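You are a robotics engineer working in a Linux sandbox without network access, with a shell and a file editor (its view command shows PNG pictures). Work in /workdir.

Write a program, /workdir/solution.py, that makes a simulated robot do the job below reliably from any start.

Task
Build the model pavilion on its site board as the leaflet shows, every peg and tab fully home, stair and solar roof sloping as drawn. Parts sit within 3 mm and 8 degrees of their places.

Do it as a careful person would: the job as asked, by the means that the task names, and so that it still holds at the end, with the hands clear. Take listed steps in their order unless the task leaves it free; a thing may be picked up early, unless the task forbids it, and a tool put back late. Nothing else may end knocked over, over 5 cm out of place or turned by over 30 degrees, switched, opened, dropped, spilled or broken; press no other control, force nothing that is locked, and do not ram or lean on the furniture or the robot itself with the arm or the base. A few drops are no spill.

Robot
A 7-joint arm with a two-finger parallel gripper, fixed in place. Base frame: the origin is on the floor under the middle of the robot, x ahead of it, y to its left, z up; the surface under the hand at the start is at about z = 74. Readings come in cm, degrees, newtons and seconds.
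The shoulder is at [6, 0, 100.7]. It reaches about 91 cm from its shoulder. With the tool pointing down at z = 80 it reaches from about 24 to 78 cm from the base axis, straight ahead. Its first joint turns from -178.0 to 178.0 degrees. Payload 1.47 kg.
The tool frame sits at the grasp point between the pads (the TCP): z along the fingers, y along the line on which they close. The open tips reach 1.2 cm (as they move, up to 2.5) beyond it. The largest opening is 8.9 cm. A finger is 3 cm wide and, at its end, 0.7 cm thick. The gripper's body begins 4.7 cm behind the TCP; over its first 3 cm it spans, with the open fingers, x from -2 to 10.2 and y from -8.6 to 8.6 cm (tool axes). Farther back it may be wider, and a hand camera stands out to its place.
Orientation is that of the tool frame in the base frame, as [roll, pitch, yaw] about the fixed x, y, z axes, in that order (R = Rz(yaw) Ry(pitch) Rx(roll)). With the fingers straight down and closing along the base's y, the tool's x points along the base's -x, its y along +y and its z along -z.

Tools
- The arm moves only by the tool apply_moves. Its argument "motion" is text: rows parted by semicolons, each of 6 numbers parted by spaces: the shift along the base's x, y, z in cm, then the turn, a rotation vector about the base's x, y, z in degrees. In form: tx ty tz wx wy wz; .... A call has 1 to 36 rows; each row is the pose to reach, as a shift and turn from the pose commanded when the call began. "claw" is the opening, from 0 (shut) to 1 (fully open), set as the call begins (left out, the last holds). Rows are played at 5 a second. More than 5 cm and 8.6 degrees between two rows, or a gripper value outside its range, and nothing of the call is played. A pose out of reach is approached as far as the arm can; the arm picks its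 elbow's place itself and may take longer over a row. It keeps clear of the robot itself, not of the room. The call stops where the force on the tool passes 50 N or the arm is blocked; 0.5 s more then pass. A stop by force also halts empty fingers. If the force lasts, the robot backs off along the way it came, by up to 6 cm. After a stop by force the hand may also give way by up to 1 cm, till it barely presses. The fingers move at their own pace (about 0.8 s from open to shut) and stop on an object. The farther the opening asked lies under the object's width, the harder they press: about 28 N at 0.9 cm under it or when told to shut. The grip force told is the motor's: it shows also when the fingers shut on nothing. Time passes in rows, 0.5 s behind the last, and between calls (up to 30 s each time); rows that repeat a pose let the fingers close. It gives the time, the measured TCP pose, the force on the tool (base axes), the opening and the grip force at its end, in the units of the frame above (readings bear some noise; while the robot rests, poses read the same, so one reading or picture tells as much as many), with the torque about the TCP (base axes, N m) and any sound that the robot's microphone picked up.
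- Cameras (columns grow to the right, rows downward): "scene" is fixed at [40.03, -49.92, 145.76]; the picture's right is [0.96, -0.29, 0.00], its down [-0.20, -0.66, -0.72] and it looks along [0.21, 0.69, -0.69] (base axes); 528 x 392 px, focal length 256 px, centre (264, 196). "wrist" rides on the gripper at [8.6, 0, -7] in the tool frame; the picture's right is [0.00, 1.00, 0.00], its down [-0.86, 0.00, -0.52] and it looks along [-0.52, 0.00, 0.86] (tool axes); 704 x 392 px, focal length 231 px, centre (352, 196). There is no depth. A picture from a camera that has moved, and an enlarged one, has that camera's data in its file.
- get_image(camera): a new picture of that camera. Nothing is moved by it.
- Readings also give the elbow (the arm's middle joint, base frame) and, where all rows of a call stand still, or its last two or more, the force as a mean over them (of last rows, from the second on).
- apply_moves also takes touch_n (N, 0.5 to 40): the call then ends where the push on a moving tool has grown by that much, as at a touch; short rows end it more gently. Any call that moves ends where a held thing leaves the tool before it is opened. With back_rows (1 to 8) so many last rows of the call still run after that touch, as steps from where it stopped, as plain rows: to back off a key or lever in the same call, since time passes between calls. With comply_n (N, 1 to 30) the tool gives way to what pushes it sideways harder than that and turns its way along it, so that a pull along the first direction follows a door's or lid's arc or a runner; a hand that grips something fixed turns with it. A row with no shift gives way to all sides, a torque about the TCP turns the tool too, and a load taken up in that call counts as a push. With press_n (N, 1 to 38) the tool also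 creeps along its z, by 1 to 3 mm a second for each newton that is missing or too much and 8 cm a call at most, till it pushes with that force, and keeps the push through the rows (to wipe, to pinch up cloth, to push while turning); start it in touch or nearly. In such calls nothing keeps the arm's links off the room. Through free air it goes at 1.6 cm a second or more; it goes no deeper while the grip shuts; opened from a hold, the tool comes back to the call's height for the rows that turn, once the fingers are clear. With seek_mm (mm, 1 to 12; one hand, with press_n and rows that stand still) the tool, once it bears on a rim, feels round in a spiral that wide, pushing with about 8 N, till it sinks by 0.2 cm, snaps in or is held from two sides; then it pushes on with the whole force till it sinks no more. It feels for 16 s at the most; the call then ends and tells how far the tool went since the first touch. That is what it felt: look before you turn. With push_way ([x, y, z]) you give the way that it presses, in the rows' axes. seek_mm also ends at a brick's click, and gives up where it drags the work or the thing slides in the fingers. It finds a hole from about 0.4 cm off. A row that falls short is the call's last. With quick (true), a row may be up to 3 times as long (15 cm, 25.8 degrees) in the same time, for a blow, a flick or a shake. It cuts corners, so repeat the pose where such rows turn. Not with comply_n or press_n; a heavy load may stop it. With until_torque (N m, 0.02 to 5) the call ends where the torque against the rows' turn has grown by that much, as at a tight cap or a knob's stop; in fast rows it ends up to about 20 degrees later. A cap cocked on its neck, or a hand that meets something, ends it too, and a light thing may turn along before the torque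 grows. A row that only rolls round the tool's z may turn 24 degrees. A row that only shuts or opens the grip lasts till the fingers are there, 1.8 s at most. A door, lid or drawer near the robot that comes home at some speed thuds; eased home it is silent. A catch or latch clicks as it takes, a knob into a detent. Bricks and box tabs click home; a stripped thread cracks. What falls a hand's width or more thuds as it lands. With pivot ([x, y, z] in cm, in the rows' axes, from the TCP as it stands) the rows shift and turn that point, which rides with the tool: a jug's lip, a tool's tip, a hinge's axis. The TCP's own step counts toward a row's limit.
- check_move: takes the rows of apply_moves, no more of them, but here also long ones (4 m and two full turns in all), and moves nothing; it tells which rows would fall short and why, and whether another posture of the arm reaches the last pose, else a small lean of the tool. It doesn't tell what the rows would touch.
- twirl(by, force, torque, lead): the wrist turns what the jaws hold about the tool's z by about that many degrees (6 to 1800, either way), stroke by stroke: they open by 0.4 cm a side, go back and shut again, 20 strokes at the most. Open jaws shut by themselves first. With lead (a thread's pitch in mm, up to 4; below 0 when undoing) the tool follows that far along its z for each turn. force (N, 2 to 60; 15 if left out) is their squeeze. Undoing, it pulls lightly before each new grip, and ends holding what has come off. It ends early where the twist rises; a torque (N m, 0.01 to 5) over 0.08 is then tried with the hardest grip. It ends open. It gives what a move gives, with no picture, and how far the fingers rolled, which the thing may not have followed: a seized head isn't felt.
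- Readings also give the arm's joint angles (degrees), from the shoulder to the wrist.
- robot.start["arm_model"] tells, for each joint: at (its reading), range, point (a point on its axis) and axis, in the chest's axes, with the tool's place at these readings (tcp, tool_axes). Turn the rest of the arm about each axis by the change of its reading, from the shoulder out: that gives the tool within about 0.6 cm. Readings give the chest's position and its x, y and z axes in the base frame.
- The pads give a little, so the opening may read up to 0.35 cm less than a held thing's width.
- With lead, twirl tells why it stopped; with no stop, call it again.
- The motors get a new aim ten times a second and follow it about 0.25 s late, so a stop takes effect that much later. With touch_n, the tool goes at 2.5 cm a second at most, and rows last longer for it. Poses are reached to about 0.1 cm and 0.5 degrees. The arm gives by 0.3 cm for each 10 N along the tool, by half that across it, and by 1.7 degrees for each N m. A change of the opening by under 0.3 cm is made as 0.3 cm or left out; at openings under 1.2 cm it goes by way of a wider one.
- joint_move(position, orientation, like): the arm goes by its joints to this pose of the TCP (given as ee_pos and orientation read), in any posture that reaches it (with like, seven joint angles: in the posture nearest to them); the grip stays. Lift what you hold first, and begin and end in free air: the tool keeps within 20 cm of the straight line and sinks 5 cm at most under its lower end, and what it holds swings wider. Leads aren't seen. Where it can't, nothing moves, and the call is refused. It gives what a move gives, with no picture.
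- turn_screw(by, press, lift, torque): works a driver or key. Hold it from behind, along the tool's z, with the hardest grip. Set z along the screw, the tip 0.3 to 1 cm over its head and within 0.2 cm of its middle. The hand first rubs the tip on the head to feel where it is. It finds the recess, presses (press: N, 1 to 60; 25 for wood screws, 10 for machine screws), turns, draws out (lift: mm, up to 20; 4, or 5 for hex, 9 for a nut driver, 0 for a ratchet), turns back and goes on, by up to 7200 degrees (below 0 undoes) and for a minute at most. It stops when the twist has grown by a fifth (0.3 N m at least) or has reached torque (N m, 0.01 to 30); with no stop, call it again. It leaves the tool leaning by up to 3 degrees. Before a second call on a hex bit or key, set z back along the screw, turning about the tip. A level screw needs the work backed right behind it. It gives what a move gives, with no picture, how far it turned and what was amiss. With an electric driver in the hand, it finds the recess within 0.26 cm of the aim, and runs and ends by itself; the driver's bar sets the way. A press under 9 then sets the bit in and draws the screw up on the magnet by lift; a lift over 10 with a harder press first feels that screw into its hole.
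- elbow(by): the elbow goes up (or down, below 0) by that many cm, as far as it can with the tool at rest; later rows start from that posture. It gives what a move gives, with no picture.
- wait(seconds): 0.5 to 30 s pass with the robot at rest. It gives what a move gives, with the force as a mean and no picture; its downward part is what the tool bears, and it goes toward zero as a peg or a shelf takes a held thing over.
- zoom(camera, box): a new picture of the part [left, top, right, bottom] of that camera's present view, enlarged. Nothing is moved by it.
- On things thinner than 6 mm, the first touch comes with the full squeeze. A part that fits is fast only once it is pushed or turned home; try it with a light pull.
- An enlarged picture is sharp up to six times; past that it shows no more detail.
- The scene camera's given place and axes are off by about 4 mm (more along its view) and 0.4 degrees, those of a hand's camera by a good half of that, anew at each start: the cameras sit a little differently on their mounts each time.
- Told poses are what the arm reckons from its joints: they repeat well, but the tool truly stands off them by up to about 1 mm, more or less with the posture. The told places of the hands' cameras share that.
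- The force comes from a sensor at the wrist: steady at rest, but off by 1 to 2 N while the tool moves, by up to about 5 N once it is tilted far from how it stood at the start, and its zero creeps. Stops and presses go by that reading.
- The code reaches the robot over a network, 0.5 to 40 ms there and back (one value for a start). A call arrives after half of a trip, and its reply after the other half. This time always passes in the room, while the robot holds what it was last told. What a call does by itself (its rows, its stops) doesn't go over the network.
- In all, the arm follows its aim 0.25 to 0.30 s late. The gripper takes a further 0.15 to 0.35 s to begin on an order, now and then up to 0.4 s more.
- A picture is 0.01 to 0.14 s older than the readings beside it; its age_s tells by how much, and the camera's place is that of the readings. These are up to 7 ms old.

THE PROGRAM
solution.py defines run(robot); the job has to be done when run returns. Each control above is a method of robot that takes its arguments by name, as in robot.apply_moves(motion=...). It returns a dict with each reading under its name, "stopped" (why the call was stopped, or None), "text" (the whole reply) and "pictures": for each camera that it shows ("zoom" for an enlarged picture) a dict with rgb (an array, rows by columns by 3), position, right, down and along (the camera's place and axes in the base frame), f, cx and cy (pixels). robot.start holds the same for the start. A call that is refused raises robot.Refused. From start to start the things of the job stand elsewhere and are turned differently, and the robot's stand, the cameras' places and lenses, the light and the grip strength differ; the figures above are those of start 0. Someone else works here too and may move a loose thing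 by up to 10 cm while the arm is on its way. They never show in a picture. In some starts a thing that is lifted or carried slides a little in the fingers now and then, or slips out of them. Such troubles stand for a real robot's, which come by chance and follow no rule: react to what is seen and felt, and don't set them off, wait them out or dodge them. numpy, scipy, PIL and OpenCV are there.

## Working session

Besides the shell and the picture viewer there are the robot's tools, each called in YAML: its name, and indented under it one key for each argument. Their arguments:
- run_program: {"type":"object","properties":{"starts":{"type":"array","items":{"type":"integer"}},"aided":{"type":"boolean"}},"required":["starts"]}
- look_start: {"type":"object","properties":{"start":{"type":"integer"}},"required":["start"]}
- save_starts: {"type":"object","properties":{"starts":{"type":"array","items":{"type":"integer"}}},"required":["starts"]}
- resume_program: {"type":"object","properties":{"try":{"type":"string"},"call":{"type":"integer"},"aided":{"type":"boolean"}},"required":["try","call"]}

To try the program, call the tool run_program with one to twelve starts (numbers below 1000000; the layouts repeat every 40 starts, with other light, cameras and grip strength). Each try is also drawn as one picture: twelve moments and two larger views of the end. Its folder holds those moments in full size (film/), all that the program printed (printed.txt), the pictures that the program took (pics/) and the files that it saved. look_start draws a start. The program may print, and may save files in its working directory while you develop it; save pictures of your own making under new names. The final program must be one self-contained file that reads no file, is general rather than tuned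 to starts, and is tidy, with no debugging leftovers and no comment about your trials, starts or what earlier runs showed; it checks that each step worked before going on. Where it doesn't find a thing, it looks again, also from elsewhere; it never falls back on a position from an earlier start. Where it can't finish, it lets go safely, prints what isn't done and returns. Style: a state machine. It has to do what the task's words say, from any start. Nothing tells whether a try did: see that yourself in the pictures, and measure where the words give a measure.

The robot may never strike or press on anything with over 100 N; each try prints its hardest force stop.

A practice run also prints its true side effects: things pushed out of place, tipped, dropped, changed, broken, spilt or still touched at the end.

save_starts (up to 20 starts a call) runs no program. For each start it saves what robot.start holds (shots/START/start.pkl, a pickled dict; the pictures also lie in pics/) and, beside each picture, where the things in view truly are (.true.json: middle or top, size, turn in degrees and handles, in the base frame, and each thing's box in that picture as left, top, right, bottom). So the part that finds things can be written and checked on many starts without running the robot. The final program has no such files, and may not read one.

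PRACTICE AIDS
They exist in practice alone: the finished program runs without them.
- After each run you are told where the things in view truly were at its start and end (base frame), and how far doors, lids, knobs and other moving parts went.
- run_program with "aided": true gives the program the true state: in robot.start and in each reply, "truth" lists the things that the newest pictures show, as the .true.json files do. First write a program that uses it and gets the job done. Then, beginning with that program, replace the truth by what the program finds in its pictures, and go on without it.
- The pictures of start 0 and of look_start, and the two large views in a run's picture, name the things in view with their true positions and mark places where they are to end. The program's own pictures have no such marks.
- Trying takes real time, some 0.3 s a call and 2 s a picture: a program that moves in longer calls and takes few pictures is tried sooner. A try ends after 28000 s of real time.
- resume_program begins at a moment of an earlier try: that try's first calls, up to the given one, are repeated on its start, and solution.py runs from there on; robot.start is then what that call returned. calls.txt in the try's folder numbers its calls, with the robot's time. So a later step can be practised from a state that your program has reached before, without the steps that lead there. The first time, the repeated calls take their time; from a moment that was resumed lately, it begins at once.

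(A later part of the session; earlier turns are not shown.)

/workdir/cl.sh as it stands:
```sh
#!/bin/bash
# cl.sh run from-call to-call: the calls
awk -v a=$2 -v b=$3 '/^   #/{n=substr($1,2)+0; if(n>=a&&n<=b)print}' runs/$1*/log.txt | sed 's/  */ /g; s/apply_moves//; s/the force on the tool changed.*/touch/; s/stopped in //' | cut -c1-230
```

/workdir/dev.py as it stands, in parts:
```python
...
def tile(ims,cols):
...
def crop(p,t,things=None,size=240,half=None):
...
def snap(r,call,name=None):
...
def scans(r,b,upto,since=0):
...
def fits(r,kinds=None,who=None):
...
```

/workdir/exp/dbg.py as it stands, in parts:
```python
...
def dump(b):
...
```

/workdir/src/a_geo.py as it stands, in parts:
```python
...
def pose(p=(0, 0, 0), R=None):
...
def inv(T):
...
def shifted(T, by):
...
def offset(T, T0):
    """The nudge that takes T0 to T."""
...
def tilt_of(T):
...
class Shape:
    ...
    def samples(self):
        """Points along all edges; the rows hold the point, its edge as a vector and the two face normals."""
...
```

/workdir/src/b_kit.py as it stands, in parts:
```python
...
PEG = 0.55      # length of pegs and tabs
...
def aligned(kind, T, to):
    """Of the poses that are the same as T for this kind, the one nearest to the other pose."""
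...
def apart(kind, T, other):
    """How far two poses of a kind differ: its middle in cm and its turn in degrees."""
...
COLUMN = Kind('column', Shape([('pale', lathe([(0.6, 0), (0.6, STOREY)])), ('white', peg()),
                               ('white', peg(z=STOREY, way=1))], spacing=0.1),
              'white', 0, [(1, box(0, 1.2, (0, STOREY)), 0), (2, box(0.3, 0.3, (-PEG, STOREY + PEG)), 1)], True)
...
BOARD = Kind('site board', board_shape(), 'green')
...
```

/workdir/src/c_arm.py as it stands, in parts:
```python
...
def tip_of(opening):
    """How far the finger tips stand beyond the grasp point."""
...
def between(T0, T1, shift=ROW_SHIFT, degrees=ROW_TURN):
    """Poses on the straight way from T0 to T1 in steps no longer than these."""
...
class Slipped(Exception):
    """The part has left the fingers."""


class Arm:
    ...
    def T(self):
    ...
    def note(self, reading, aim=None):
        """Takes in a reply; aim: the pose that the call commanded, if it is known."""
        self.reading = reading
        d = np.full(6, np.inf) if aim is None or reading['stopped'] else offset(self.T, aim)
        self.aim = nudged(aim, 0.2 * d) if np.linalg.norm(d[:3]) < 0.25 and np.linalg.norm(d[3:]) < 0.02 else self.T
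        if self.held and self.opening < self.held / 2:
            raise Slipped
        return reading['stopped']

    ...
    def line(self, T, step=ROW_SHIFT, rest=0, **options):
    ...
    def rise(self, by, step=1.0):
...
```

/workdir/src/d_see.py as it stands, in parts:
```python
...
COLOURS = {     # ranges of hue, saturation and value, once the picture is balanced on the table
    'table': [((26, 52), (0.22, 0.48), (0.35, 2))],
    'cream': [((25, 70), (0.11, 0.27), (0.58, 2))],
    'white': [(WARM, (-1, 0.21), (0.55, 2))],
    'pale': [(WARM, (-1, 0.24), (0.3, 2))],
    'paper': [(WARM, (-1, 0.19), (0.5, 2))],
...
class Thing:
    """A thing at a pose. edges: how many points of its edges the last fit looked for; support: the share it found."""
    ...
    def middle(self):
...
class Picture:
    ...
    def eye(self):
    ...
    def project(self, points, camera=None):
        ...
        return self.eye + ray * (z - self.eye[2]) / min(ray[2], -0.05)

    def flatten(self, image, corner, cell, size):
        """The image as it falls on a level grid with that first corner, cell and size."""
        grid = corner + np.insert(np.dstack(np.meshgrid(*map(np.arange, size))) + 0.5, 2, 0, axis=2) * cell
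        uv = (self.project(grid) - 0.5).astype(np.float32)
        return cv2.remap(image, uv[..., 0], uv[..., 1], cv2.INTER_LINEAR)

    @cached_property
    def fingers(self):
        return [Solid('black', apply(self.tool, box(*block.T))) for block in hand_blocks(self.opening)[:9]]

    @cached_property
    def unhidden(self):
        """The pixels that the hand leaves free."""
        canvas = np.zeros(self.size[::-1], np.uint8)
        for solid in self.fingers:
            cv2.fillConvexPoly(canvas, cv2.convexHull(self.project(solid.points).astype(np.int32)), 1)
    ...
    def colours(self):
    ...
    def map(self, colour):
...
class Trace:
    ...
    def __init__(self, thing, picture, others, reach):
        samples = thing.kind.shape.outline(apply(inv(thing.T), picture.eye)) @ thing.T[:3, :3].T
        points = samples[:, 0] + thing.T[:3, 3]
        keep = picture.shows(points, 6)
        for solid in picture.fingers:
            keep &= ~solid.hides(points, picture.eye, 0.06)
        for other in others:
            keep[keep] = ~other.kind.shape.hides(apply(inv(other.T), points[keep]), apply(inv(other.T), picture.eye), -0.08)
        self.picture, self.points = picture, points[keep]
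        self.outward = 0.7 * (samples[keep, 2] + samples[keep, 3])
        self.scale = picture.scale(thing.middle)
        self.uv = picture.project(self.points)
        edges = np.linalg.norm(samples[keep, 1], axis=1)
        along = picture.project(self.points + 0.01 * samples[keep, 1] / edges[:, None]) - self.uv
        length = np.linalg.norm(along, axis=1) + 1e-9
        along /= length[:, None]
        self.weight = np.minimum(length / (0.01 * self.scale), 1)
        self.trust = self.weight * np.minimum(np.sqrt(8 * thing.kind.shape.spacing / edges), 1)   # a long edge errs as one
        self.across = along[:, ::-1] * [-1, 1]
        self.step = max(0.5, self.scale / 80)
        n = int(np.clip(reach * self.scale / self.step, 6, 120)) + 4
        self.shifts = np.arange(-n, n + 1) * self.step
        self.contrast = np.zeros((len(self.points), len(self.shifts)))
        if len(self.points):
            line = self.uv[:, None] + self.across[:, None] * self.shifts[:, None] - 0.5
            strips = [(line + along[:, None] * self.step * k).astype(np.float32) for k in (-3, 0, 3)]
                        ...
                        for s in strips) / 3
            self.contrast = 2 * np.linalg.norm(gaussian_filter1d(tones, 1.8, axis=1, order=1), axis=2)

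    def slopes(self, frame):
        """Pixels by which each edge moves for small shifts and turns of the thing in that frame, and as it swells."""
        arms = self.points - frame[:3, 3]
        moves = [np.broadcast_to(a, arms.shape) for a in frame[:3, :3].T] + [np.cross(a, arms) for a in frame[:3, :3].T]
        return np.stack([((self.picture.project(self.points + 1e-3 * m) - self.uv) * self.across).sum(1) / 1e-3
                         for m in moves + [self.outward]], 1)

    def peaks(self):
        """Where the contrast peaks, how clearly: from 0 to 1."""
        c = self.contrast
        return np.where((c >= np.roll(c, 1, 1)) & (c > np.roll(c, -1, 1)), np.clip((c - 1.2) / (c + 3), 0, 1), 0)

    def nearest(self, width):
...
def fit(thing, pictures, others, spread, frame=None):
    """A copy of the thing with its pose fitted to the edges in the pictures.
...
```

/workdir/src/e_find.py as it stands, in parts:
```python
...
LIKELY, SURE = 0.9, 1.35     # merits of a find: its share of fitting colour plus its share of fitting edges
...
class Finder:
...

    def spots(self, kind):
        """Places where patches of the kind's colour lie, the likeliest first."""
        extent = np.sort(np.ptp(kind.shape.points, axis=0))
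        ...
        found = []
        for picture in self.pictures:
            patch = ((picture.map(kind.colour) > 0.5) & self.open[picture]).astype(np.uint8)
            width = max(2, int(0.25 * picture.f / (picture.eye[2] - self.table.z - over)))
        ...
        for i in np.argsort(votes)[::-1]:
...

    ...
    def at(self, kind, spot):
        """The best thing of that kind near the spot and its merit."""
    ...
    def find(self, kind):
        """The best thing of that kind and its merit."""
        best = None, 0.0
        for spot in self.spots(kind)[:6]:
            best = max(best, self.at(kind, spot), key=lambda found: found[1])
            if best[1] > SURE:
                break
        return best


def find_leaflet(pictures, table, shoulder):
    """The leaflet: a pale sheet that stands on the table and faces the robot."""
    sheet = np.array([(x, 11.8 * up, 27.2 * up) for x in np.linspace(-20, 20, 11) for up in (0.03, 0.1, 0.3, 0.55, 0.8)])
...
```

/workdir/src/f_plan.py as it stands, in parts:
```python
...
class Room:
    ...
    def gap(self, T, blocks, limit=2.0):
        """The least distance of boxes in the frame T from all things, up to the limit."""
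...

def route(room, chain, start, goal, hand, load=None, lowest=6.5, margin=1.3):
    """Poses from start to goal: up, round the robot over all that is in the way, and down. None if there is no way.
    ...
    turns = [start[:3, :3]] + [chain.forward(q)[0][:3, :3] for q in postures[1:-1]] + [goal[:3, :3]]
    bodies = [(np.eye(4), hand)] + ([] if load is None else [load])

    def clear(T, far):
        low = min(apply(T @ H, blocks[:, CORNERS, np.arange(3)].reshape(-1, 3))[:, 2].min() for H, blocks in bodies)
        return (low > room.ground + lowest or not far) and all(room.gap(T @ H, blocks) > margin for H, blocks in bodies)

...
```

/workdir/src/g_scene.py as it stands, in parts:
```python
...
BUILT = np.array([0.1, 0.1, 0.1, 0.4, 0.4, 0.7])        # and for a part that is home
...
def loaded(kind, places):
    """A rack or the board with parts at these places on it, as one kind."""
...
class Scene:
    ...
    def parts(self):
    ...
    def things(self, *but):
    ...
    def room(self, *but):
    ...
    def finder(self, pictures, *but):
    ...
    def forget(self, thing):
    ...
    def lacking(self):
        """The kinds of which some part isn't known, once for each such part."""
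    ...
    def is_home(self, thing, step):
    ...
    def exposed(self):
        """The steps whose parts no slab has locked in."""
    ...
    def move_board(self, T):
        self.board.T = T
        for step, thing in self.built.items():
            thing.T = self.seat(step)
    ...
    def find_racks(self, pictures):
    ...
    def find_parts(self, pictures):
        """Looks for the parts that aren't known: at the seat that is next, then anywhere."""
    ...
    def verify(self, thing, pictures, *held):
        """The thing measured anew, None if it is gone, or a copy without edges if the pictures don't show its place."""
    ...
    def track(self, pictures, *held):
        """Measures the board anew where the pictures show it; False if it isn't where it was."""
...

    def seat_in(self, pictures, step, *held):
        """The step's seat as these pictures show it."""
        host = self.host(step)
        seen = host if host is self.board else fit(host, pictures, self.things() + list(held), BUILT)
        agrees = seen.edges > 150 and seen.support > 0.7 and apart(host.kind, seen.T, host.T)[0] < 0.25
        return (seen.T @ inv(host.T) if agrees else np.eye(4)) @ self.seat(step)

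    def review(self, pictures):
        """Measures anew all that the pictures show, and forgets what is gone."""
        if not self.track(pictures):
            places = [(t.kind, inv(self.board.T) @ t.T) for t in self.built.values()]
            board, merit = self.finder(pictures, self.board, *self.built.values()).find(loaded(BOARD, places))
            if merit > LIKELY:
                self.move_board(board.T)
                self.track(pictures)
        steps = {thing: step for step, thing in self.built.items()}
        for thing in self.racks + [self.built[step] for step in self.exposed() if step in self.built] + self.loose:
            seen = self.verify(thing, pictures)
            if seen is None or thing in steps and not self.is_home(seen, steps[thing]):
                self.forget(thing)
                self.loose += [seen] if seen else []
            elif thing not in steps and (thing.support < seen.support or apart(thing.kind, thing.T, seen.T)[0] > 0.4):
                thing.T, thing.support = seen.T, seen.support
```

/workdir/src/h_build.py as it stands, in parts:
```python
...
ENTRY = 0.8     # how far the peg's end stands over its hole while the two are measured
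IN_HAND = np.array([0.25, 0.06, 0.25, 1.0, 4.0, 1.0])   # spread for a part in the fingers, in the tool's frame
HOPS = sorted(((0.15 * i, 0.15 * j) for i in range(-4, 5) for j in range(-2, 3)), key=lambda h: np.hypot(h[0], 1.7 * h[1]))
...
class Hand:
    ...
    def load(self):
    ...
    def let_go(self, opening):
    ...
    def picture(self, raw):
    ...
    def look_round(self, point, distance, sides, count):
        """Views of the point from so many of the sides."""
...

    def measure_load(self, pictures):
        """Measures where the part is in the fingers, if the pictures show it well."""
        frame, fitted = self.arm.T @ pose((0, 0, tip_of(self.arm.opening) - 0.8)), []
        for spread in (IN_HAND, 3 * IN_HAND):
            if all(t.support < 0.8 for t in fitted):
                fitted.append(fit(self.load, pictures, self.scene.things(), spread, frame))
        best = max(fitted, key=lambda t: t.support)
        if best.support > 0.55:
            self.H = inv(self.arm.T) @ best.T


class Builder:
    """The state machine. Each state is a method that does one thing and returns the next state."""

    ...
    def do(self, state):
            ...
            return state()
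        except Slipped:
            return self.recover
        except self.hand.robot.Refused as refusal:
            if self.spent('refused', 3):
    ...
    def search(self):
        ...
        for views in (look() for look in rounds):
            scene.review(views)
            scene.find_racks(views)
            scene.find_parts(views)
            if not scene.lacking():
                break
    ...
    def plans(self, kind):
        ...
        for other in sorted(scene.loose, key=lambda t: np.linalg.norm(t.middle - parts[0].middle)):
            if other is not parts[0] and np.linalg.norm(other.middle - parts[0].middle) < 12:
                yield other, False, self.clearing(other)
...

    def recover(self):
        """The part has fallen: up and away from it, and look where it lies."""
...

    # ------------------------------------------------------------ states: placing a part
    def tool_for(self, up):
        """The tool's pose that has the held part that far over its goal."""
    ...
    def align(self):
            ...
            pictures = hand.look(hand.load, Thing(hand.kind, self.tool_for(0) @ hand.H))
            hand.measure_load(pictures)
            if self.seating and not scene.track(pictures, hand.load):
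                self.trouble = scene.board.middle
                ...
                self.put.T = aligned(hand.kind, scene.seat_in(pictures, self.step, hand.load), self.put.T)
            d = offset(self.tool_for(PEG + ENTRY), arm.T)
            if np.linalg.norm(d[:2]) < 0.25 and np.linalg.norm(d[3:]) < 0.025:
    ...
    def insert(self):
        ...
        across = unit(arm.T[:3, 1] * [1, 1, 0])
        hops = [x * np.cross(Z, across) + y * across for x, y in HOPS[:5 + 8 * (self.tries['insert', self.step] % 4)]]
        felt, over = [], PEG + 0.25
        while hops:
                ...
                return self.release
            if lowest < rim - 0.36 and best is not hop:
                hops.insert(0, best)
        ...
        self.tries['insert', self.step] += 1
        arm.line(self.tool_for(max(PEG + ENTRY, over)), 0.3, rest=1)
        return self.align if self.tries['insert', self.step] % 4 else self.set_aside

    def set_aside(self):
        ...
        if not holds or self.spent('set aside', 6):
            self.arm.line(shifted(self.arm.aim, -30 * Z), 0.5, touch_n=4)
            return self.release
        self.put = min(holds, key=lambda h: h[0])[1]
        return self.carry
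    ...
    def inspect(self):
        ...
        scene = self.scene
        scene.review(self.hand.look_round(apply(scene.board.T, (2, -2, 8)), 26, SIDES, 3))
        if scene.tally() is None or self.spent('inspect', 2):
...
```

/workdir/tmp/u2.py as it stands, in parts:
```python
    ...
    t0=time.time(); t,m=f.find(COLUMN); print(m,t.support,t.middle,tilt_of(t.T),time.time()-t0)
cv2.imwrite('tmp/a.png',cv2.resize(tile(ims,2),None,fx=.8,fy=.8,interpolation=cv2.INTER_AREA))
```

View /workdir/runs/021_start2/film.png

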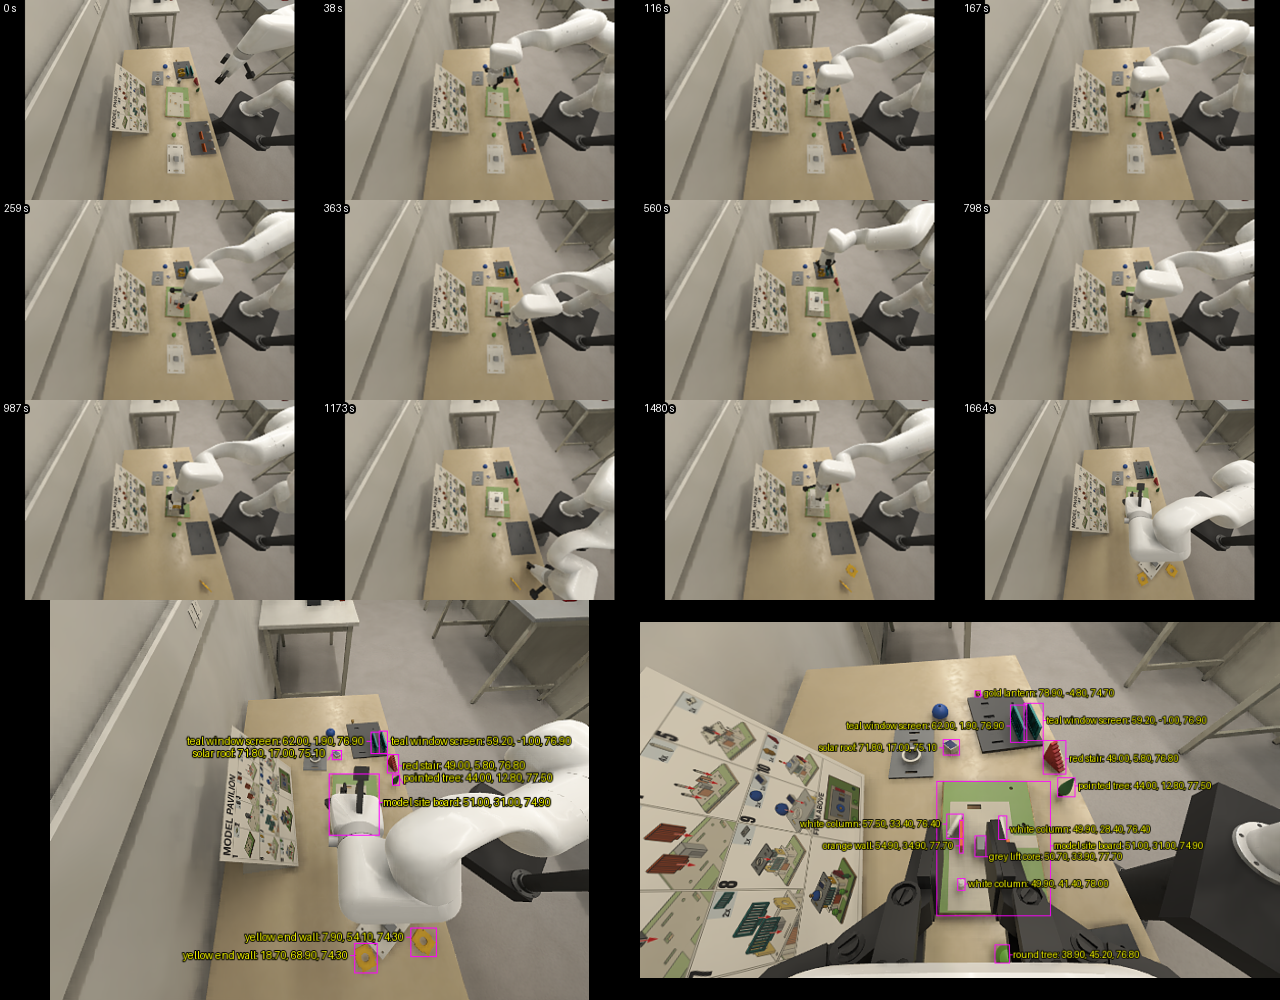

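```bash
cd /workdir && ./cl.sh 021_start2 414 428 | cut -c1-200; for r in 8 13; do echo == $r; grep -v '^   #' runs/021_start$r/log.txt | grep -v '^\[\(approach\|pick\|carry\|align\|release\|check\|insert\)' | sed 's/  */ /g; s/\[ /[/g; s/ \]/]/g' | cut -c1-165 | tail -32; done
```

```text
 #414  n=1 last=[0.00 0.00 0.00 0.00 0.00 0.00] {'claw': 0.0} -> p=[63.31, 8.46, 79.08] o=[179.9, 0.0, -43.0] F=[0.1, -0.6, 0.0] w=5.6 g=27.2 el=120.3 q7=32.0 
 #415  n=6 last=[0.00 0.00 2.00 0.00 0.00 0.00] {} -> p=[63.3, 8.42, 81.14] o=[179.9, 0.0, -43.0] F=[0.1, -0.6, -0.3] w=5.6 g=28.1 el=121.11 q7=32.9 
 #419  n=5 last=[0.00 0.00 4.00 0.00 0.00 0.00] {} -> p=[62.97, 9.94, 86.16] o=[-180.0, 0.2, -35.6] F=[0.2, -0.6, -0.4] w=2.8 g=27.5 el=123.12 q7=30.0 
 #420  n=24 last=[-16.22 28.88 1.10 -0.03 -0.50 163.09] {} -> p=[46.76, 38.74, 87.24] o=[179.6, -0.2, 127.3] F=[0.5, -0.9, 0.0] w=2.8 g=27.5 el=125.7 q7=-86.8 heard: thud, thud
 #421  n=3 last=[-0.00 0.02 -1.00 -0.04 0.00 0.04] {'touch_n': 5} -> p=[46.67, 38.79, 86.24] o=[179.7, -0.2, 127.4] F=[0.1, -0.5, -0.1] w=2.8 g=28.5 el=125.39 q7=-86.8 
 #424  n=3 last=[-0.00 0.08 -0.62 -0.29 0.12 0.19] {} -> p=[46.68, 38.92, 85.63] o=[-179.8, -0.1, 127.9] F=[0.1, -0.7, -0.4] w=2.8 g=27.8 el=125.09 q7=-87.2 
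 #425  n=17 last=[0.01 -0.01 -1.70 -0.01 -0.06 -0.05] {'touch_n': 9} -> p=[46.71, 38.93, 83.89] o=[-179.8, -0.1, 127.9] F=[0.0, -0.6, -0.1] w=2.8 g=27.9 el=124.71 q7=-87.4 
 #426  n=1 last=[0.00 0.00 0.00 0.00 0.00 0.00] {'claw': 0.7770270270270269} -> p=[46.71, 38.93, 83.89] o=[-179.8, -0.1, 127.9] F=[0.0, -0.6, 0.1] w=6.92 g=0.0 el=124.71 q7=-87.4 
 #427  n=6 last=[0.00 0.00 5.00 0.00 0.00 0.00] {} -> p=[46.76, 38.92, 88.93] o=[-179.9, -0.1, 127.9] F=[0.0, -0.6, -0.1] w=6.92 g=0.0 el=125.81 q7=-86.7 
== 8
 == seated window screen [0.13 0.03 0.04] [-0.24 0.13 0.35] in tool [0.1 -0.09 -0.04] calls 2 -> release
 fit[check] #503 window screen: d=[0.09 0.04 0.02] r=[-0.32 0.15 0.2] sup=1.00 n=350 at [32.02 28.05 80.79] tilt 0.1
[choose] step 11 call 503 t=652 real=798
 grasp roof G [-2. 0. 3.16] z [0. 0. -1.] w 4.6 costs 1.91 0.01 0.00 play 1.3 1.3 lean 0>0 seat
 fit[confirm] #507 roof: d=[0.01 -0. -0.04] r=[0.12 -0.15 -0.07] sup=0.92 n=837 at [65.26 28.57 74.05] tilt 0.2
 !! made drop [45.61, 33.77, 90.58]
[recover] step 12 call 515 t=667 real=816
[search] step 12 call 517 t=676 real=817
 verify[track] #538 site board sup 0.69 off [0.02 0.07]
 !! gone[review] #538 dome [52.04 40.72 75.59]
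 !! gone[find_parts] #538 roof [33.93 31.46 86.1]
 find roof: 1.46 [46.9 35.48 75.11] yaw -38 tilt 177 sup 0.69 4.3s
 find dome: 1.71 [53.39 41.86 75.61] yaw 1 tilt 1 sup 0.92 0.5s
[choose] step 12 call 538 t=690 real=840
 grasp dome G [0. 0. 2.21] z [0. 0. -1.] w 4.6 costs 1.51 0.00 0.00 play 1.3 1.3 lean 1>0 rest [-0.91 65.64 74.62] [-0. -0. -1.]
 fit[confirm] #542 dome: d=[-0.03 -0.03 -0.02] r=[-0.07 0.22 -0.4] sup=0.92 n=201 at [53.35 41.82 74.68] tilt 1.4
 verify[<genexpr>] #542 roof sup 0.73 off [0.68 1.55]
 !! stop #548 stopped in row 25: the held thing left the tool; the commanded pose is [19.31, 63.76, 84.4]
[recover] step 12 call 548 t=718 real=859
[search] step 12 call 550 t=721 real=861
 verify[track] #571 site board sup 0.72 off [0.06 0.11]
 verify[review] #571 round tree sup 0.74 off [0.1 0.97]
 !! gone[review] #571 roof [46.9 35.48 75.11]
 find roof: 1.53 [46.61 35.84 75.49] yaw -19 tilt 167 sup 0.73 2.3s
 find dome: 1.72 [33.23 73.95 75.63] yaw -1 tilt 1 sup 0.92 0.3s
[choose] step 12 call 571 t=735 real=880
[search] step 12 call 571 t=735 real=880
 verify[review] #592 roof sup 0.87 off [0.54 2.36]
[choose] step 12 call 592 t=759 real=903
[search] step 12 call 592 t=759 real=903
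[choose] step 12 call 613 t=779 real=922
[finish] step 12 call 613 t=779 real=922
== 13
[recover] step 14 call 571 t=766 real=887
[search] step 14 call 573 t=769 real=888
 !! gone[find_parts] #594 solar roof [45.29 26.84 86.39]
 find solar roof: 0.00 0.0s
 !! gone[find_parts] #637 solar roof [45.33 26.9 86.4]
 find solar roof: 0.00 0.0s
 verify[track] #651 site board sup 0.71 off [0.11 0.82]
 find solar roof: 0.00 0.0s
 !! gone[find_parts] #665 solar roof [45.32 26.89 86.37]
 find solar roof: 0.00 0.0s
 find solar roof: 0.00 0.0s
 verify[review] #693 stair sup 0.75 off [0.07 0.25]
 verify[review] #693 lantern sup 0.64 off [0.08 0.3]
 !! gone[find_parts] #693 solar roof [45.31 26.87 86.33]
 find solar roof: 0.00 0.0s
 find solar roof: 0.00 0.0s
 find solar roof: 0.00 0.0s
[choose] step 14 call 721 t=883 real=1016
[search] step 14 call 721 t=883 real=1016
 !! gone[find_parts] #764 solar roof [45.34 26.89 86.38]
 find solar roof: 0.00 0.0s
 verify[track] #778 site board sup 0.73 off [0.12 0.72]
 find solar roof: 0.00 0.0s
 !! gone[find_parts] #792 solar roof [45.33 26.89 86.36]
 find solar roof: 0.00 0.0s
 find solar roof: 0.00 0.0s
 !! gone[find_parts] #820 solar roof [45.33 26.86 86.38]
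 find solar roof: 0.00 0.0s
 find solar roof: 0.00 0.0s
 find solar roof: 0.00 0.0s
[choose] step 14 call 848 t=979 real=1128
[finish] step 14 call 848 t=979 real=1128
```

```bash
cd /workdir && awk '/^\[/{s=$3} s>=1&&s<=2' runs/021_start0/log.txt | grep -v '^   #' | grep -v '^\[\(approach\|pick\|carry\|align\|release\|check\|insert\)' | sed 's/  */ /g; s/\[ /[/g; s/ \]/]/g' | cut -c1-175 | head -48; grep -n "hops\|== seated orange" runs/021_start13/log.txt | head -3
```

```text
 fit[confirm] #111 orange wall: d=[-0.02 0.02 -0.04] r=[0.27 -0.08 0.] sup=0.97 n=729 at [14.85 49.7 74.97] tilt 0.4
 !! made drop [18.12, 50.16, 86.14]
[recover] step 1 call 119 t=126 real=217
[search] step 1 call 121 t=133 real=219
 !! gone[review] #142 orange wall [20.27 44.93 76.93]
 !! gone[review] #142 upper floor [34.45 57.65 76.52]
 !! gone[find_parts] #142 orange wall [52.57 40.91 77.7]
 find upper floor: 1.43 [40.82 62.45 76.45] yaw 142 tilt 0 sup 0.93 1.6s
 find orange wall: 1.29 [17.43 45.92 77.79] yaw -169 tilt 157 sup 0.67 8.6s
 find orange wall: 1.28 [19.55 44.08 76.79] yaw -42 tilt 29 sup 0.84 3.9s
[choose] step 1 call 142 t=148 real=253
 grasp orange wall G [0.61 0. 5.71] z [0.26 0. -0.97] w 0.6 costs 1.77 7.52 0.47 play 0.6 1.3 lean 32>15 seat
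 fit[confirm] #150 orange wall: d=[0.04 0.01 0.05] r=[0.08 -0.8 0.37] sup=0.93 n=572 at [20.19 44.78 75.17] tilt 29.4
[back_off] step 1 call 152 t=180 real=277
[choose] step 1 call 153 t=183 real=279
 grasp orange wall G [3.38 0. 5.14] z [-0.26 0. -0.97] w 0.6 costs 2.62 6.19 0.43 play 1.3 1.3 lean 33>15 seat
 fit[confirm] #162 orange wall: d=[0.04 0.04 0.06] r=[-2.55 1.94 -0.13] sup=0.80 n=1303 at [20.23 44.83 75.23] tilt 26.2
 verify[<genexpr>] #162 orange wall sup 0.68 off [0.2 1.62]
 fit[measure_load] #171 orange wall: d=[-0.03 0.01 0.08] r=[0.33 0.05 0.11] sup=0.71 n=283 at [52.51 40.96 77.02] tilt 0.5
 fit[measure_load] #171 orange wall: d=[0.77 0.02 -0.63] r=[0.68 1.5 0.45] sup=0.86 n=271 at [53.25 40.24 77.43] tilt 1.9
 fit[measure_load] #174 orange wall: d=[0.26 0.03 -0.24] r=[0.85 0.69 0.14] sup=0.80 n=252 at [52.81 40.69 77.28] tilt 0.7
 fit[measure_load] #174 orange wall: d=[0.4 0.03 -0.35] r=[0.99 1.52 0.11] sup=0.79 n=255 at [52.96 40.55 77.32] tilt 1.5
 fit[measure_load] #177 orange wall: d=[0.27 -0. -0.2] r=[0.31 0.47 -0.04] sup=0.77 n=251 at [52.79 40.74 77.27] tilt 0.5
 fit[measure_load] #177 orange wall: d=[0.36 -0.01 -0.28] r=[0.36 0.58 -0.04] sup=0.78 n=248 at [52.87 40.66 77.32] tilt 0.6
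 == seated orange wall [-0.1 0.02 1.47] [-0.07 0.06 -0.02] in tool [-0.54 0.1 -1.37] calls 16 -> align
 fit[measure_load] #196 orange wall: d=[0.16 -0.05 -0.15] r=[1.01 0.43 -0.35] sup=0.62 n=275 at [52.66 40.87 77.35] tilt 1.0
 fit[measure_load] #196 orange wall: d=[1.02 -0.03 -0.85] r=[1.05 2.03 -0.2] sup=0.64 n=370 at [53.46 40.09 77.71] tilt 2.2
 fit[measure_load] #199 orange wall: d=[0.11 -0. -0.09] r=[0.2 0.28 -0.41] sup=0.62 n=376 at [52.86 40.73 77.42] tilt 0.9
 fit[measure_load] #199 orange wall: d=[0.02 -0. -0.02] r=[0.29 0.09 -0.38] sup=0.65 n=364 at [52.78 40.81 77.38] tilt 0.8
 == seated orange wall [-0.03 -0.08 1.83] [-0.13 -0.06 -0.21] in tool [-0.59 0.18 -1.73] calls 40 -> align
 fit[measure_load] #241 orange wall: d=[0.1 -0.06 -0.09] r=[1.3 0. -0.92] sup=0.54 n=375 at [52.71 40.85 77.68] tilt 1.5
 fit[measure_load] #241 orange wall: d=[-1.08 0.1 0.15] r=[-2.76 -11.3 0.85] sup=0.76 n=324 at [51.3 41.78 77.91] tilt 11.7
 fit[measure_load] #244 orange wall: d=[-0.22 -0.04 -0.02] r=[-0.08 -5.91 -0.52] sup=0.73 n=225 at [51.74 41.89 77.91] tilt 9.8
 fit[measure_load] #244 orange wall: d=[-0.09 -0.03 -0.29] r=[0.09 -8.96 -0.55] sup=0.70 n=226 at [51.8 41.85 78.23] tilt 12.8
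 fit[measure_load] #247 orange wall: d=[-0.23 0.03 -0.04] r=[0.19 -6.68 0.74] sup=0.72 n=293 at [51.97 41.8 77.96] tilt 9.9
 fit[measure_load] #247 orange wall: d=[-0.1 0.07 0.6] r=[-1.05 8.97 0.88] sup=0.68 n=310 at [52.4 41.24 76.94] tilt 5.9
 == seated orange wall [0.39 -0.27 1.21] [0.36 -0.23 0.07] in tool [0.55 -0.08 -1.17] calls 50 -> release
 fit[check] #302 orange wall: d=[-0.23 0.18 0.15] r=[-1.03 -0.46 0.26] sup=0.69 n=560 at [52.75 40.83 77.12] tilt 1.0
[search] step 1 call 302 t=398 real=494
 !! gone[review] #323 orange wall [52.73 40.85 79.03]
 !! gone[find_parts] #323 orange wall [52.57 40.96 77.65]
 find orange wall: 1.40 [18.02 45.24 75.59] yaw 14 tilt 91 sup 0.93 1.2s
[choose] step 1 call 323 t=415 real=518
 grasp orange wall G [0.98 0. -0.9] z [-0.71 0. 0.71] w 0.6 costs 1.64 4.50 2.79 play 1.3 1.3 lean 50>45 rest [1.9 62.9 76.36] [-1. -0. -0.]
 fit[confirm] #331 orange wall: d=[0.07 -0.28 -0.02] r=[2.57 -1.92 3.83] sup=0.31 n=1501 at [17.65 44.89 79.52] tilt 154.4
 verify[<genexpr>] #331 orange wall sup 0.82 off [0.26 1.01]
[search] step 1 call 331 t=454 real=570
 verify[review] #352 orange wall sup 0.84 off [0.42 1.64]
124:  == seated orange wall [ 0.01 -0.04  1.38] [ 0.02 -0.05 -0.14] in tool [-0.    0.04 -1.38] calls 16 -> align
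139:  == seated orange wall [ 0.01 -0.    0.11] [ 0.17 -0.1   0.  ] in tool [ 0.01  0.01 -0.11] calls 8 -> release
167:  == seated orange wall [ 0.    0.01 -0.01] [-0.14  0.26  0.27] in tool [ 0.01 -0.01  0.01] calls 2 -> release
```

```bash
cd /workdir && cat > tmp/u4.py <<'E'
from dev import *
r=sys.argv[1]; calls=[int(a) for a in sys.argv[2:]]
ims=[]
for n,w,k,T0,T1,spread,frame,others,P in fits(r,None,['measure_load','confirm','check']):
    if n in calls:
        im=crop(P[-1],Thing(globals()[k],T1),others,400,globals()[k].shape.radius*1.1); cv2.putText(im,f'{n} {w}',(3,14),0,.5,(0,255,255)); ims.append(im)
cv2.imwrite('tmp/a.png',tile(ims,4))
E
python3 tmp/u4.py 021_start0 162 171 177 196 241
```

```text
(no output)
```

View /workdir/tmp/a.png

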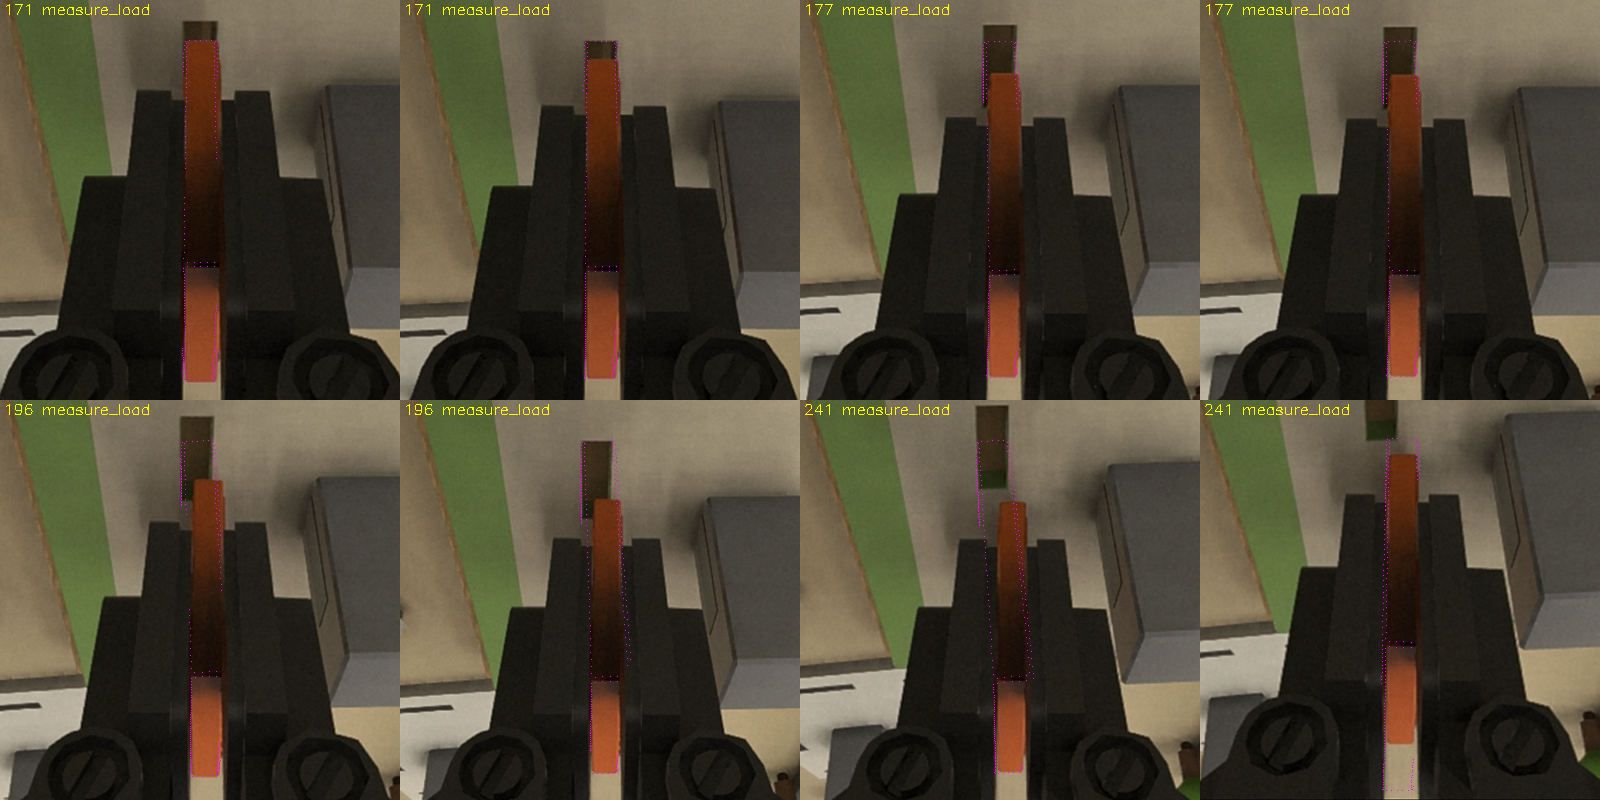

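```bash
cd /workdir && cat > tmp/u5.py <<'E'
from dev import *
import collections
R={}
for r in sys.argv[2:]:
    for i,(n,w,k,T0,T1,spread,frame,others,P) in enumerate(fits(r,None,['measure_load','confirm','check','seat_in'])):
        t=fit(Thing(globals()[k],T0),P,others,spread,frame)
        R[r,i]=(n,w,k,t.T,t.support,spread[0])
pickle.dump(R,open(sys.argv[1],'wb'))
E
time python3 tmp/u5.py tmp/fa.pkl 021_start0 021_start13
cp src/d_see.py tmp/d_see_before.py
python3 - <<'E'
from tmp.edit import *
f='src/d_see.py'
sub(f,'''        self.contrast = np.zeros((len(self.points), len(self.shifts)))
''','''        self.contrast = self.owned = np.zeros((len(self.points), len(self.shifts)))
''')
sub(f,'''order=1), axis=2)

''','''order=1), axis=2)
            own = cv2.remap(picture.tint(thing.kind), strips[1][..., 0], strips[1][..., 1], cv2.INTER_LINEAR) / 255
            sides = [np.roll(maximum_filter1d(own, 5, axis=1), shift, 1) for shift in (6, -6)]
            facing = np.einsum('ni,nki->nk', picture.eye - self.points, samples[keep, 2:])
            out = ((picture.project(self.points + 0.01 * self.outward) - self.uv) * self.across).sum(1) * (facing.prod(1) < 0)
            self.owned = np.maximum(sides[0] * (out >= 0)[:, None], sides[1] * (out <= 0)[:, None])

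''')
sub(f,'''        """Where the contrast peaks, how clearly: from 0 to 1."""
        c = self.contrast
        return np.where((c >= np.roll(c, 1, 1)) & (c > np.roll(c, -1, 1)), np.clip((c - 1.2) / (c + 3), 0, 1), 0)
''','''        """Where the contrast peaks, how clearly: from 0 to 1, and less without the thing's colour on the inner side."""
        c = self.contrast
        clearness = np.clip((c - 1.2) / (c + 3), 0, 1) * (0.3 + 0.7 * self.owned)
        return np.where((c >= np.roll(c, 1, 1)) & (c > np.roll(c, -1, 1)), clearness, 0)
''')
sub(f,'''    @cached_property
    def tones(self):''','''    def tint(self, kind):
        """From 0 to 255: how well each pixel suits some colour of the kind, in light or shade."""
        return np.max([self.colours['pale' if c == 'white' else c] for c in kind.shape.palette if c in COLOURS], 0)

    @cached_property
    def tones(self):''')
E
time python3 tmp/u5.py tmp/fb.pkl 021_start0 021_start13
cat > tmp/u6.py <<'E'
from dev import *
import collections
A,B=(pickle.load(open(f,'rb')) for f in sys.argv[1:3])
D=collections.defaultdict(list)
for key in A:
    n,w,k,Ta,sa,sp=A[key]; _,_,_,Tb,sb,_=B[key]; d=apart(globals()[k],Ta,Tb); D[k].append((sa,sb,d[0]))
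    if d[0]>0.1 or sa-sb>0.17: print(key[0],n,w,k,sp,'%.2f>%.2f'%(sa,sb),np.array(d))
for k,v in D.items(): print(k,len(v),np.median(v,0))
E
python3 tmp/u6.py tmp/fa.pkl tmp/fb.pkl
```

```text
021_start0 171 measure_load WALL 0.25 0.71>0.74 [0.488 4.802]
021_start0 171 measure_load WALL 0.75 0.86>0.76 [0.573 3.413]
021_start0 174 measure_load WALL 0.25 0.80>0.69 [0.884 3.161]
021_start0 174 measure_load WALL 0.75 0.79>0.74 [1.203 1.613]
021_start0 177 measure_load WALL 0.25 0.77>0.66 [0.272 0.4  ]
021_start0 177 measure_load WALL 0.75 0.78>0.77 [ 0.446 10.938]
021_start0 196 measure_load WALL 0.25 0.62>0.55 [0.188 2.17 ]
021_start0 196 measure_load WALL 0.75 0.64>0.69 [ 1.428 11.636]
021_start0 199 measure_load WALL 0.25 0.62>0.45 [0.114 0.532]
021_start0 199 measure_load WALL 0.75 0.65>0.79 [0.86  9.082]
021_start0 241 measure_load WALL 0.25 0.54>0.51 [0.21  3.533]
021_start0 241 measure_load WALL 0.75 0.76>0.76 [ 0.458 32.292]
021_start0 244 measure_load WALL 0.25 0.73>0.59 [0.132 3.827]
021_start0 244 measure_load WALL 0.75 0.70>0.64 [0.669 8.762]
021_start0 247 measure_load WALL 0.25 0.72>0.60 [0.133 0.609]
021_start0 247 measure_load WALL 0.75 0.68>0.57 [1.041 7.754]
021_start0 302 check WALL 0.15 0.69>0.64 [0.291 0.593]
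021_start0 441 measure_load COLUMN 0.25 0.80>0.54 [0.053 0.291]
021_start0 441 measure_load COLUMN 0.75 0.82>0.37 [0.362 5.724]
021_start0 460 measure_load COLUMN 0.25 0.78>0.47 [0.002 0.063]
021_start0 460 measure_load COLUMN 0.75 0.76>0.46 [0.108 0.985]
021_start0 800 measure_load SOLAR 0.25 0.82>0.64 [0.07 5.3 ]
021_start0 803 measure_load SOLAR 0.25 0.88>0.66 [0.012 0.062]
021_start0 813 confirm SOLAR 0.15 0.39>0.32 [1.047 0.912]
021_start0 813 confirm SOLAR 0.15 0.46>0.34 [1.059 2.724]
021_start0 891 confirm SOLAR 0.15 0.48>0.40 [0.945 2.725]
021_start0 891 confirm SOLAR 0.15 0.37>0.37 [0.247 0.329]
021_start0 919 measure_load LANTERN 0.25 0.84>0.50 [0.003 0.224]
021_start0 922 measure_load LANTERN 0.25 0.84>0.49 [0.004 0.053]
021_start0 947 check STAIRS 0.15 0.96>0.95 [0.111 1.454]
021_start13 202 measure_load COLUMN 0.25 0.80>0.47 [0.046 0.336]
021_start13 202 measure_load COLUMN 0.75 0.80>0.32 [0.652 4.334]
021_start13 314 measure_load COLUMN 0.25 0.83>0.61 [0.027 0.067]
021_start13 565 confirm SOLAR 0.15 0.44>0.36 [0.991 0.598]
CORE 9 [0.8   0.799 0.003]
WALL 38 [0.808 0.778 0.077]
COLUMN 28 [0.811 0.658 0.004]
FLOOR 17 [0.892 0.888 0.   ]
END_WALL 13 [0.967 0.965 0.   ]
SCREEN 14 [0.995 0.982 0.001]
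ROOF 10 [0.928 0.924 0.   ]
DOME 9 [0.943 0.938 0.001]
SOLAR 21 [0.63  0.629 0.006]
LANTERN 4 [0.852 0.675 0.002]
STAIRS 3 [0.95  0.947 0.004]
POINTED_TREE 6 [0.969 0.931 0.001]
ROUND_TREE 8 [0.82  0.806 0.001]
real	0m29.007s
user	0m39.572s
sys	0m0.494s

real	0m50.792s
user	0m58.563s
sys	0m1.431s
```

```bash
cd /workdir && cp tmp/d_see_before.py src/d_see.py && python3 - <<'E'
from tmp.edit import *
sub('src/c_arm.py',"if self.held and self.opening < self.held / 2:","if self.held and abs(self.opening - self.held) > 0.35:")
sub('src/c_arm.py','"""The part has left the fingers."""','"""The part has left its place between the pads."""')
f='src/e_find.py'
sub(f,'''    def spots(self, kind):
        """Places where patches of the kind's colour lie, the likeliest first."""''','''    def spots(self, kind, colour):
        """Places where patches of that colour lie which may belong to the kind, the likeliest first."""''')
sub(f,"((picture.map(kind.colour) > 0.5) & self.open[picture])","((picture.map(colour) > 0.5) & self.open[picture])")
between(f,"        best = None, 0.0\n        for spot in self.spots(kind)","def find_leaflet",'''        best = None, 0.0
        for colour in dict.fromkeys([kind.colour, kind.shape.palette[0]]):
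            for spot in self.spots(kind, colour)[:6] if best[1] < LIKELY else ():
                best = max(best, self.at(kind, spot), key=lambda found: found[1])
                if best[1] > SURE:
                    break
        return best


''')
f='src/f_plan.py'
sub(f,"lowest=6.5, margin=1.3):","lowest=6.5):")
sub(f,"    bodies = [(np.eye(4), hand)] + ([] if load is None else [load])\n","    bodies = [(np.eye(4), hand, 1.3)] + ([] if load is None else [(*load, 1.8)])\n")
sub(f,".min() for H, blocks in bodies)",".min() for H, blocks, _ in bodies)")
sub(f,"all(room.gap(T @ H, blocks) > margin for H, blocks in bodies)","all(room.gap(T @ H, blocks) > gap for H, blocks, gap in bodies)")
f='src/g_scene.py'
between(f,"    def seat_in(","    def review(",'''    def seat_in(self, pictures, step, *held):
        """The step's seat as these pictures show it, or None if the board or its host isn't where it was."""
        host = self.host(step)
        if not self.track(pictures, *held):
            return None
        seen = host if host is self.board else fit(host, pictures, self.things() + list(held), BUILT)
        if seen.edges > 250 and seen.support < 0.5:
            return None
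        agrees = seen.edges > 150 and seen.support > 0.7 and apart(host.kind, seen.T, host.T)[0] < 0.25
        return (seen.T @ inv(host.T) if agrees else np.eye(4)) @ self.seat(step)

''')
between(f,"    def review(",None,'''    def review(self, pictures):
        """Measures anew the racks and parts that the pictures show; forgets and returns those that seem gone."""
        gone, steps = [], {thing: step for step, thing in self.built.items()}
        for thing in self.racks + sorted(steps, key=steps.get, reverse=True) + self.loose:
            if thing in steps and steps[thing] not in self.exposed():
                continue
            seen = self.verify(thing, pictures)
            if seen is None:
                self.forget(thing)
                gone.append(thing)
            elif thing in steps and not self.is_home(seen, steps[thing]):
                self.forget(thing)
                self.loose.append(seen)
            elif thing not in steps and (thing.support < seen.support or apart(thing.kind, thing.T, seen.T)[0] > 0.4):
                thing.T, thing.support = seen.T, seen.support
        return gone

    def update(self, pictures):
        """Brings all that is known in line with the pictures."""
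        if not self.track(pictures):
            places = [(t.kind, inv(self.board.T) @ t.T) for t in self.built.values()]
            board, merit = self.finder(pictures, self.board, *self.built.values()).find(loaded(BOARD, places))
            if merit > LIKELY:
                self.move_board(board.T)
                self.track(pictures)
        gone = self.review(pictures)
        self.find_racks(pictures)
        self.find_parts(pictures)
        for thing in gone:      # it may only be hidden by a part that has been found since
            if thing.kind in self.lacking() and self.verify(thing, pictures):
                self.loose.append(thing)
''')
sub(f,"        self.board.T = T\n        for step","        self.board.T = T\n        for step")
f='src/h_build.py'
between(f,"    def measure_load(self","class Builder",'''    def measure_load(self, pictures):
        """Measures where the part is in the fingers; tells whether it is known. It may have slid or swung far."""
        frame = self.arm.T @ pose((0, 0, tip_of(self.arm.opening) - 0.8))
        seen = fit(self.load, pictures, self.scene.things(), IN_HAND, frame)
        if seen.support < 0.7:
            far = fit(self.load, pictures, self.scene.things(), 3 * IN_HAND, frame)
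            seen = far if far.support > seen.support + 0.12 else seen
        if seen.support > 0.55:
            self.H = inv(self.arm.T) @ seen.T
        return seen.support > 0.55 or seen.edges < 60


''')
sub(f,'''            scene.review(views)
            scene.find_racks(views)
            scene.find_parts(views)
''','''            scene.update(views)
''')
sub(f,"scene.review(self.hand.look_round(apply","scene.update(self.hand.look_round(apply")
sub(f,'''        except Slipped:
            return self.recover
''','''        except Slipped:
            return self.let_down if self.arm.opening > 0.3 else self.recover
''')
between(f,"    def recover(self):","    # ------------------------------------------------------------ states: placing",'''    def let_down(self):
        """Lowers a part that hangs anyhow in the fingers till it touches something."""
        self.arm.held = 0.0
        self.arm.line(shifted(self.arm.aim, (self.scene.table.z - self.arm.aim[2, 3]) * Z), 0.5, touch_n=3)
        return self.recover

    def recover(self):
        """The part has left the hand: up and away from it, and look where it lies."""
        self.trouble = np.r_[self.hand.load.middle[:2], self.scene.table.z + 3]
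        self.hand.let_go(self.arm.opening + 0.8)
        self.arm.rise(5)
        return self.search

''')
between(f,"            hand.measure_load(pictures)\n","            d = offset(self.tool_for",'''            known = hand.measure_load(pictures)
            if self.seating:
                seat = scene.seat_in(pictures, self.step, hand.load)
                if seat is None or not known:
                    self.trouble = self.put.T[:3, 3]
                    return self.set_aside
                self.put.T = aligned(hand.kind, seat, self.put.T)
''')
between(f,"        hops = [x * np.cross","        felt, over",'''        hops = [x * np.cross(Z, across) + y * across for x, y in HOPS[:(5, 13, 25)[self.tries['insert', self.step] % 3]]]
''')
sub(f,'''            if lowest < rim - 0.36 and''','''            if rim > PEG + 0.5:     # that is no rim
                break
            if lowest < rim - 0.36 and''')
sub(f,'''        arm.line(self.tool_for(max(PEG + ENTRY, over)), 0.3, rest=1)
        return self.align if self.tries['insert', self.step] % 4 else self.set_aside''','''        arm.line(self.tool_for(max(PEG, self.short) + ENTRY), 0.3, rest=1)
        return self.align if self.tries['insert', self.step] % 3 else self.set_aside''')
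sub(f,'''            self.arm.line(shifted(self.arm.aim, -30 * Z), 0.5, touch_n=4)
            return self.release
''','''            return self.let_down
''')
sub(f,'''            if other is not parts[0] and np.linalg.norm(other.middle - parts[0].middle) < 12:''','''            if other is not parts[0] and (other in strays or np.linalg.norm(other.middle - parts[0].middle) < 12):''')
E
cat > tmp/u7.py <<'E'
from dev import *
r,c0,c1=sys.argv[1],int(sys.argv[2]),int(sys.argv[3])
b=snap(r,c0,'search'); P=scans(r,b,c1,c0); sc=b.scene
before=list(sc.parts)
t0=time.time(); sc.update(P); print('%.1fs'%(time.time()-t0),'lacking',[k.name for k in sc.lacking()])
new=[t for t in sc.parts if t not in before]; ims=[]
for t in new:
    print(t.kind.name,t.middle,'tilt %.0f sup %.2f merit %.2f'%(tilt_of(t.T),t.support,sc.finder(P,t).merit(t)))
    ims+=[crop(p,t,sc.things(),330) for p in P[:4]]
if len(sys.argv)>4:
    t=Thing(COLUMN,pose([float(a) for a in sys.argv[4:7]])@pose(-COLUMN.shape.middle)); ims+=[crop(p,t,[],330,9) for p in P[:4]]
cv2.imwrite('tmp/a.png',tile(ims,min(4,len(P))))
E
python3 tmp/u7.py 021_start13 573 594
```

```text
7.5s lacking []
solar roof [58.806 10.512 75.804] tilt 167 sup 0.83 merit 1.63
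```

View /workdir/tmp/a.png

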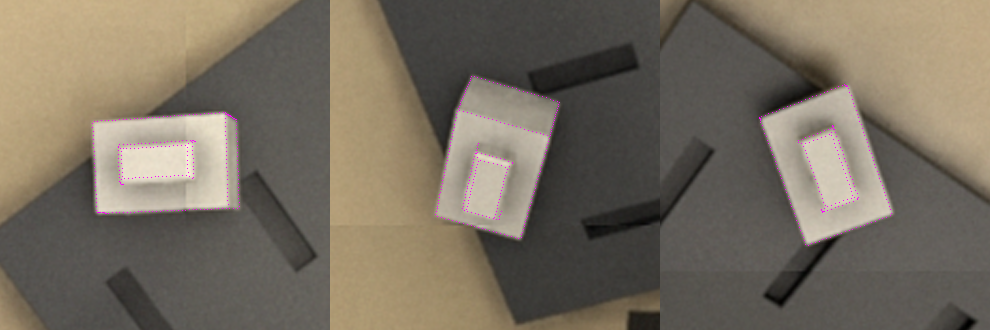

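```bash
cd /workdir && python3 tmp/u7.py 021_start8 517 538; cp tmp/a.png tmp/b.png; python3 tmp/t9.py 7 12 13 16 2>&1 | cut -c1-200
```

```text
11.2s lacking []
roof [46.896 35.477 75.105] tilt 177 sup 0.69 merit 1.46
dome [53.389 41.862 75.608] tilt 1 sup 0.92 merit 1.71
7 upper floor [-0. -0. -1.] w2.6 0>0 c0.5+0.1+0.0 seat 1s
7 upper floor [ 0.  -0.7  0.7] NONE 0s
7 upper floor [-0.6 -0.   0.8] NONE 0s
7 upper floor [-0. -0.  1.] NONE 0s
12 roof [-0. -0. -1.] w4.6 0>0 c1.9+0.1+0.4 seat 0s
12 roof [-0. -0.  1.] NONE 0s
13 dome [-0. -0. -1.] w4.6 0>0 c1.7+0.0+0.5 seat 1s
13 dome [-0. -0.  1.] NONE 1s
16 stair [-0. -0. -1.] w1.4 0>0 c2.5+0.1+0.3 seat 3s
16 stair [-1. -0. -0.] w2.1 44>44 c3.2+4.1+2.2 seat 0s
16 stair [ 1. -0. -0.] w2.8 44>45 c3.6+2.3+2.4 [-0. -0. -1.] | w1.4 0>0 c2.5+0.0+0.3 seat 61s
16 stair [-0.  -0.7  0.7] NONE 74s
16 stair [ 0.  1. -0.] w1.8 30>40 c1.2+1.8+1.9 [-0.   0.3 -0.9] | w1.4 19>0 c2.5+1.7+0.3 seat 65s
16 stair [ 0.   0.3 -0.9] w1.4 19>0 c2.5+1.7+0.3 seat 2s
```

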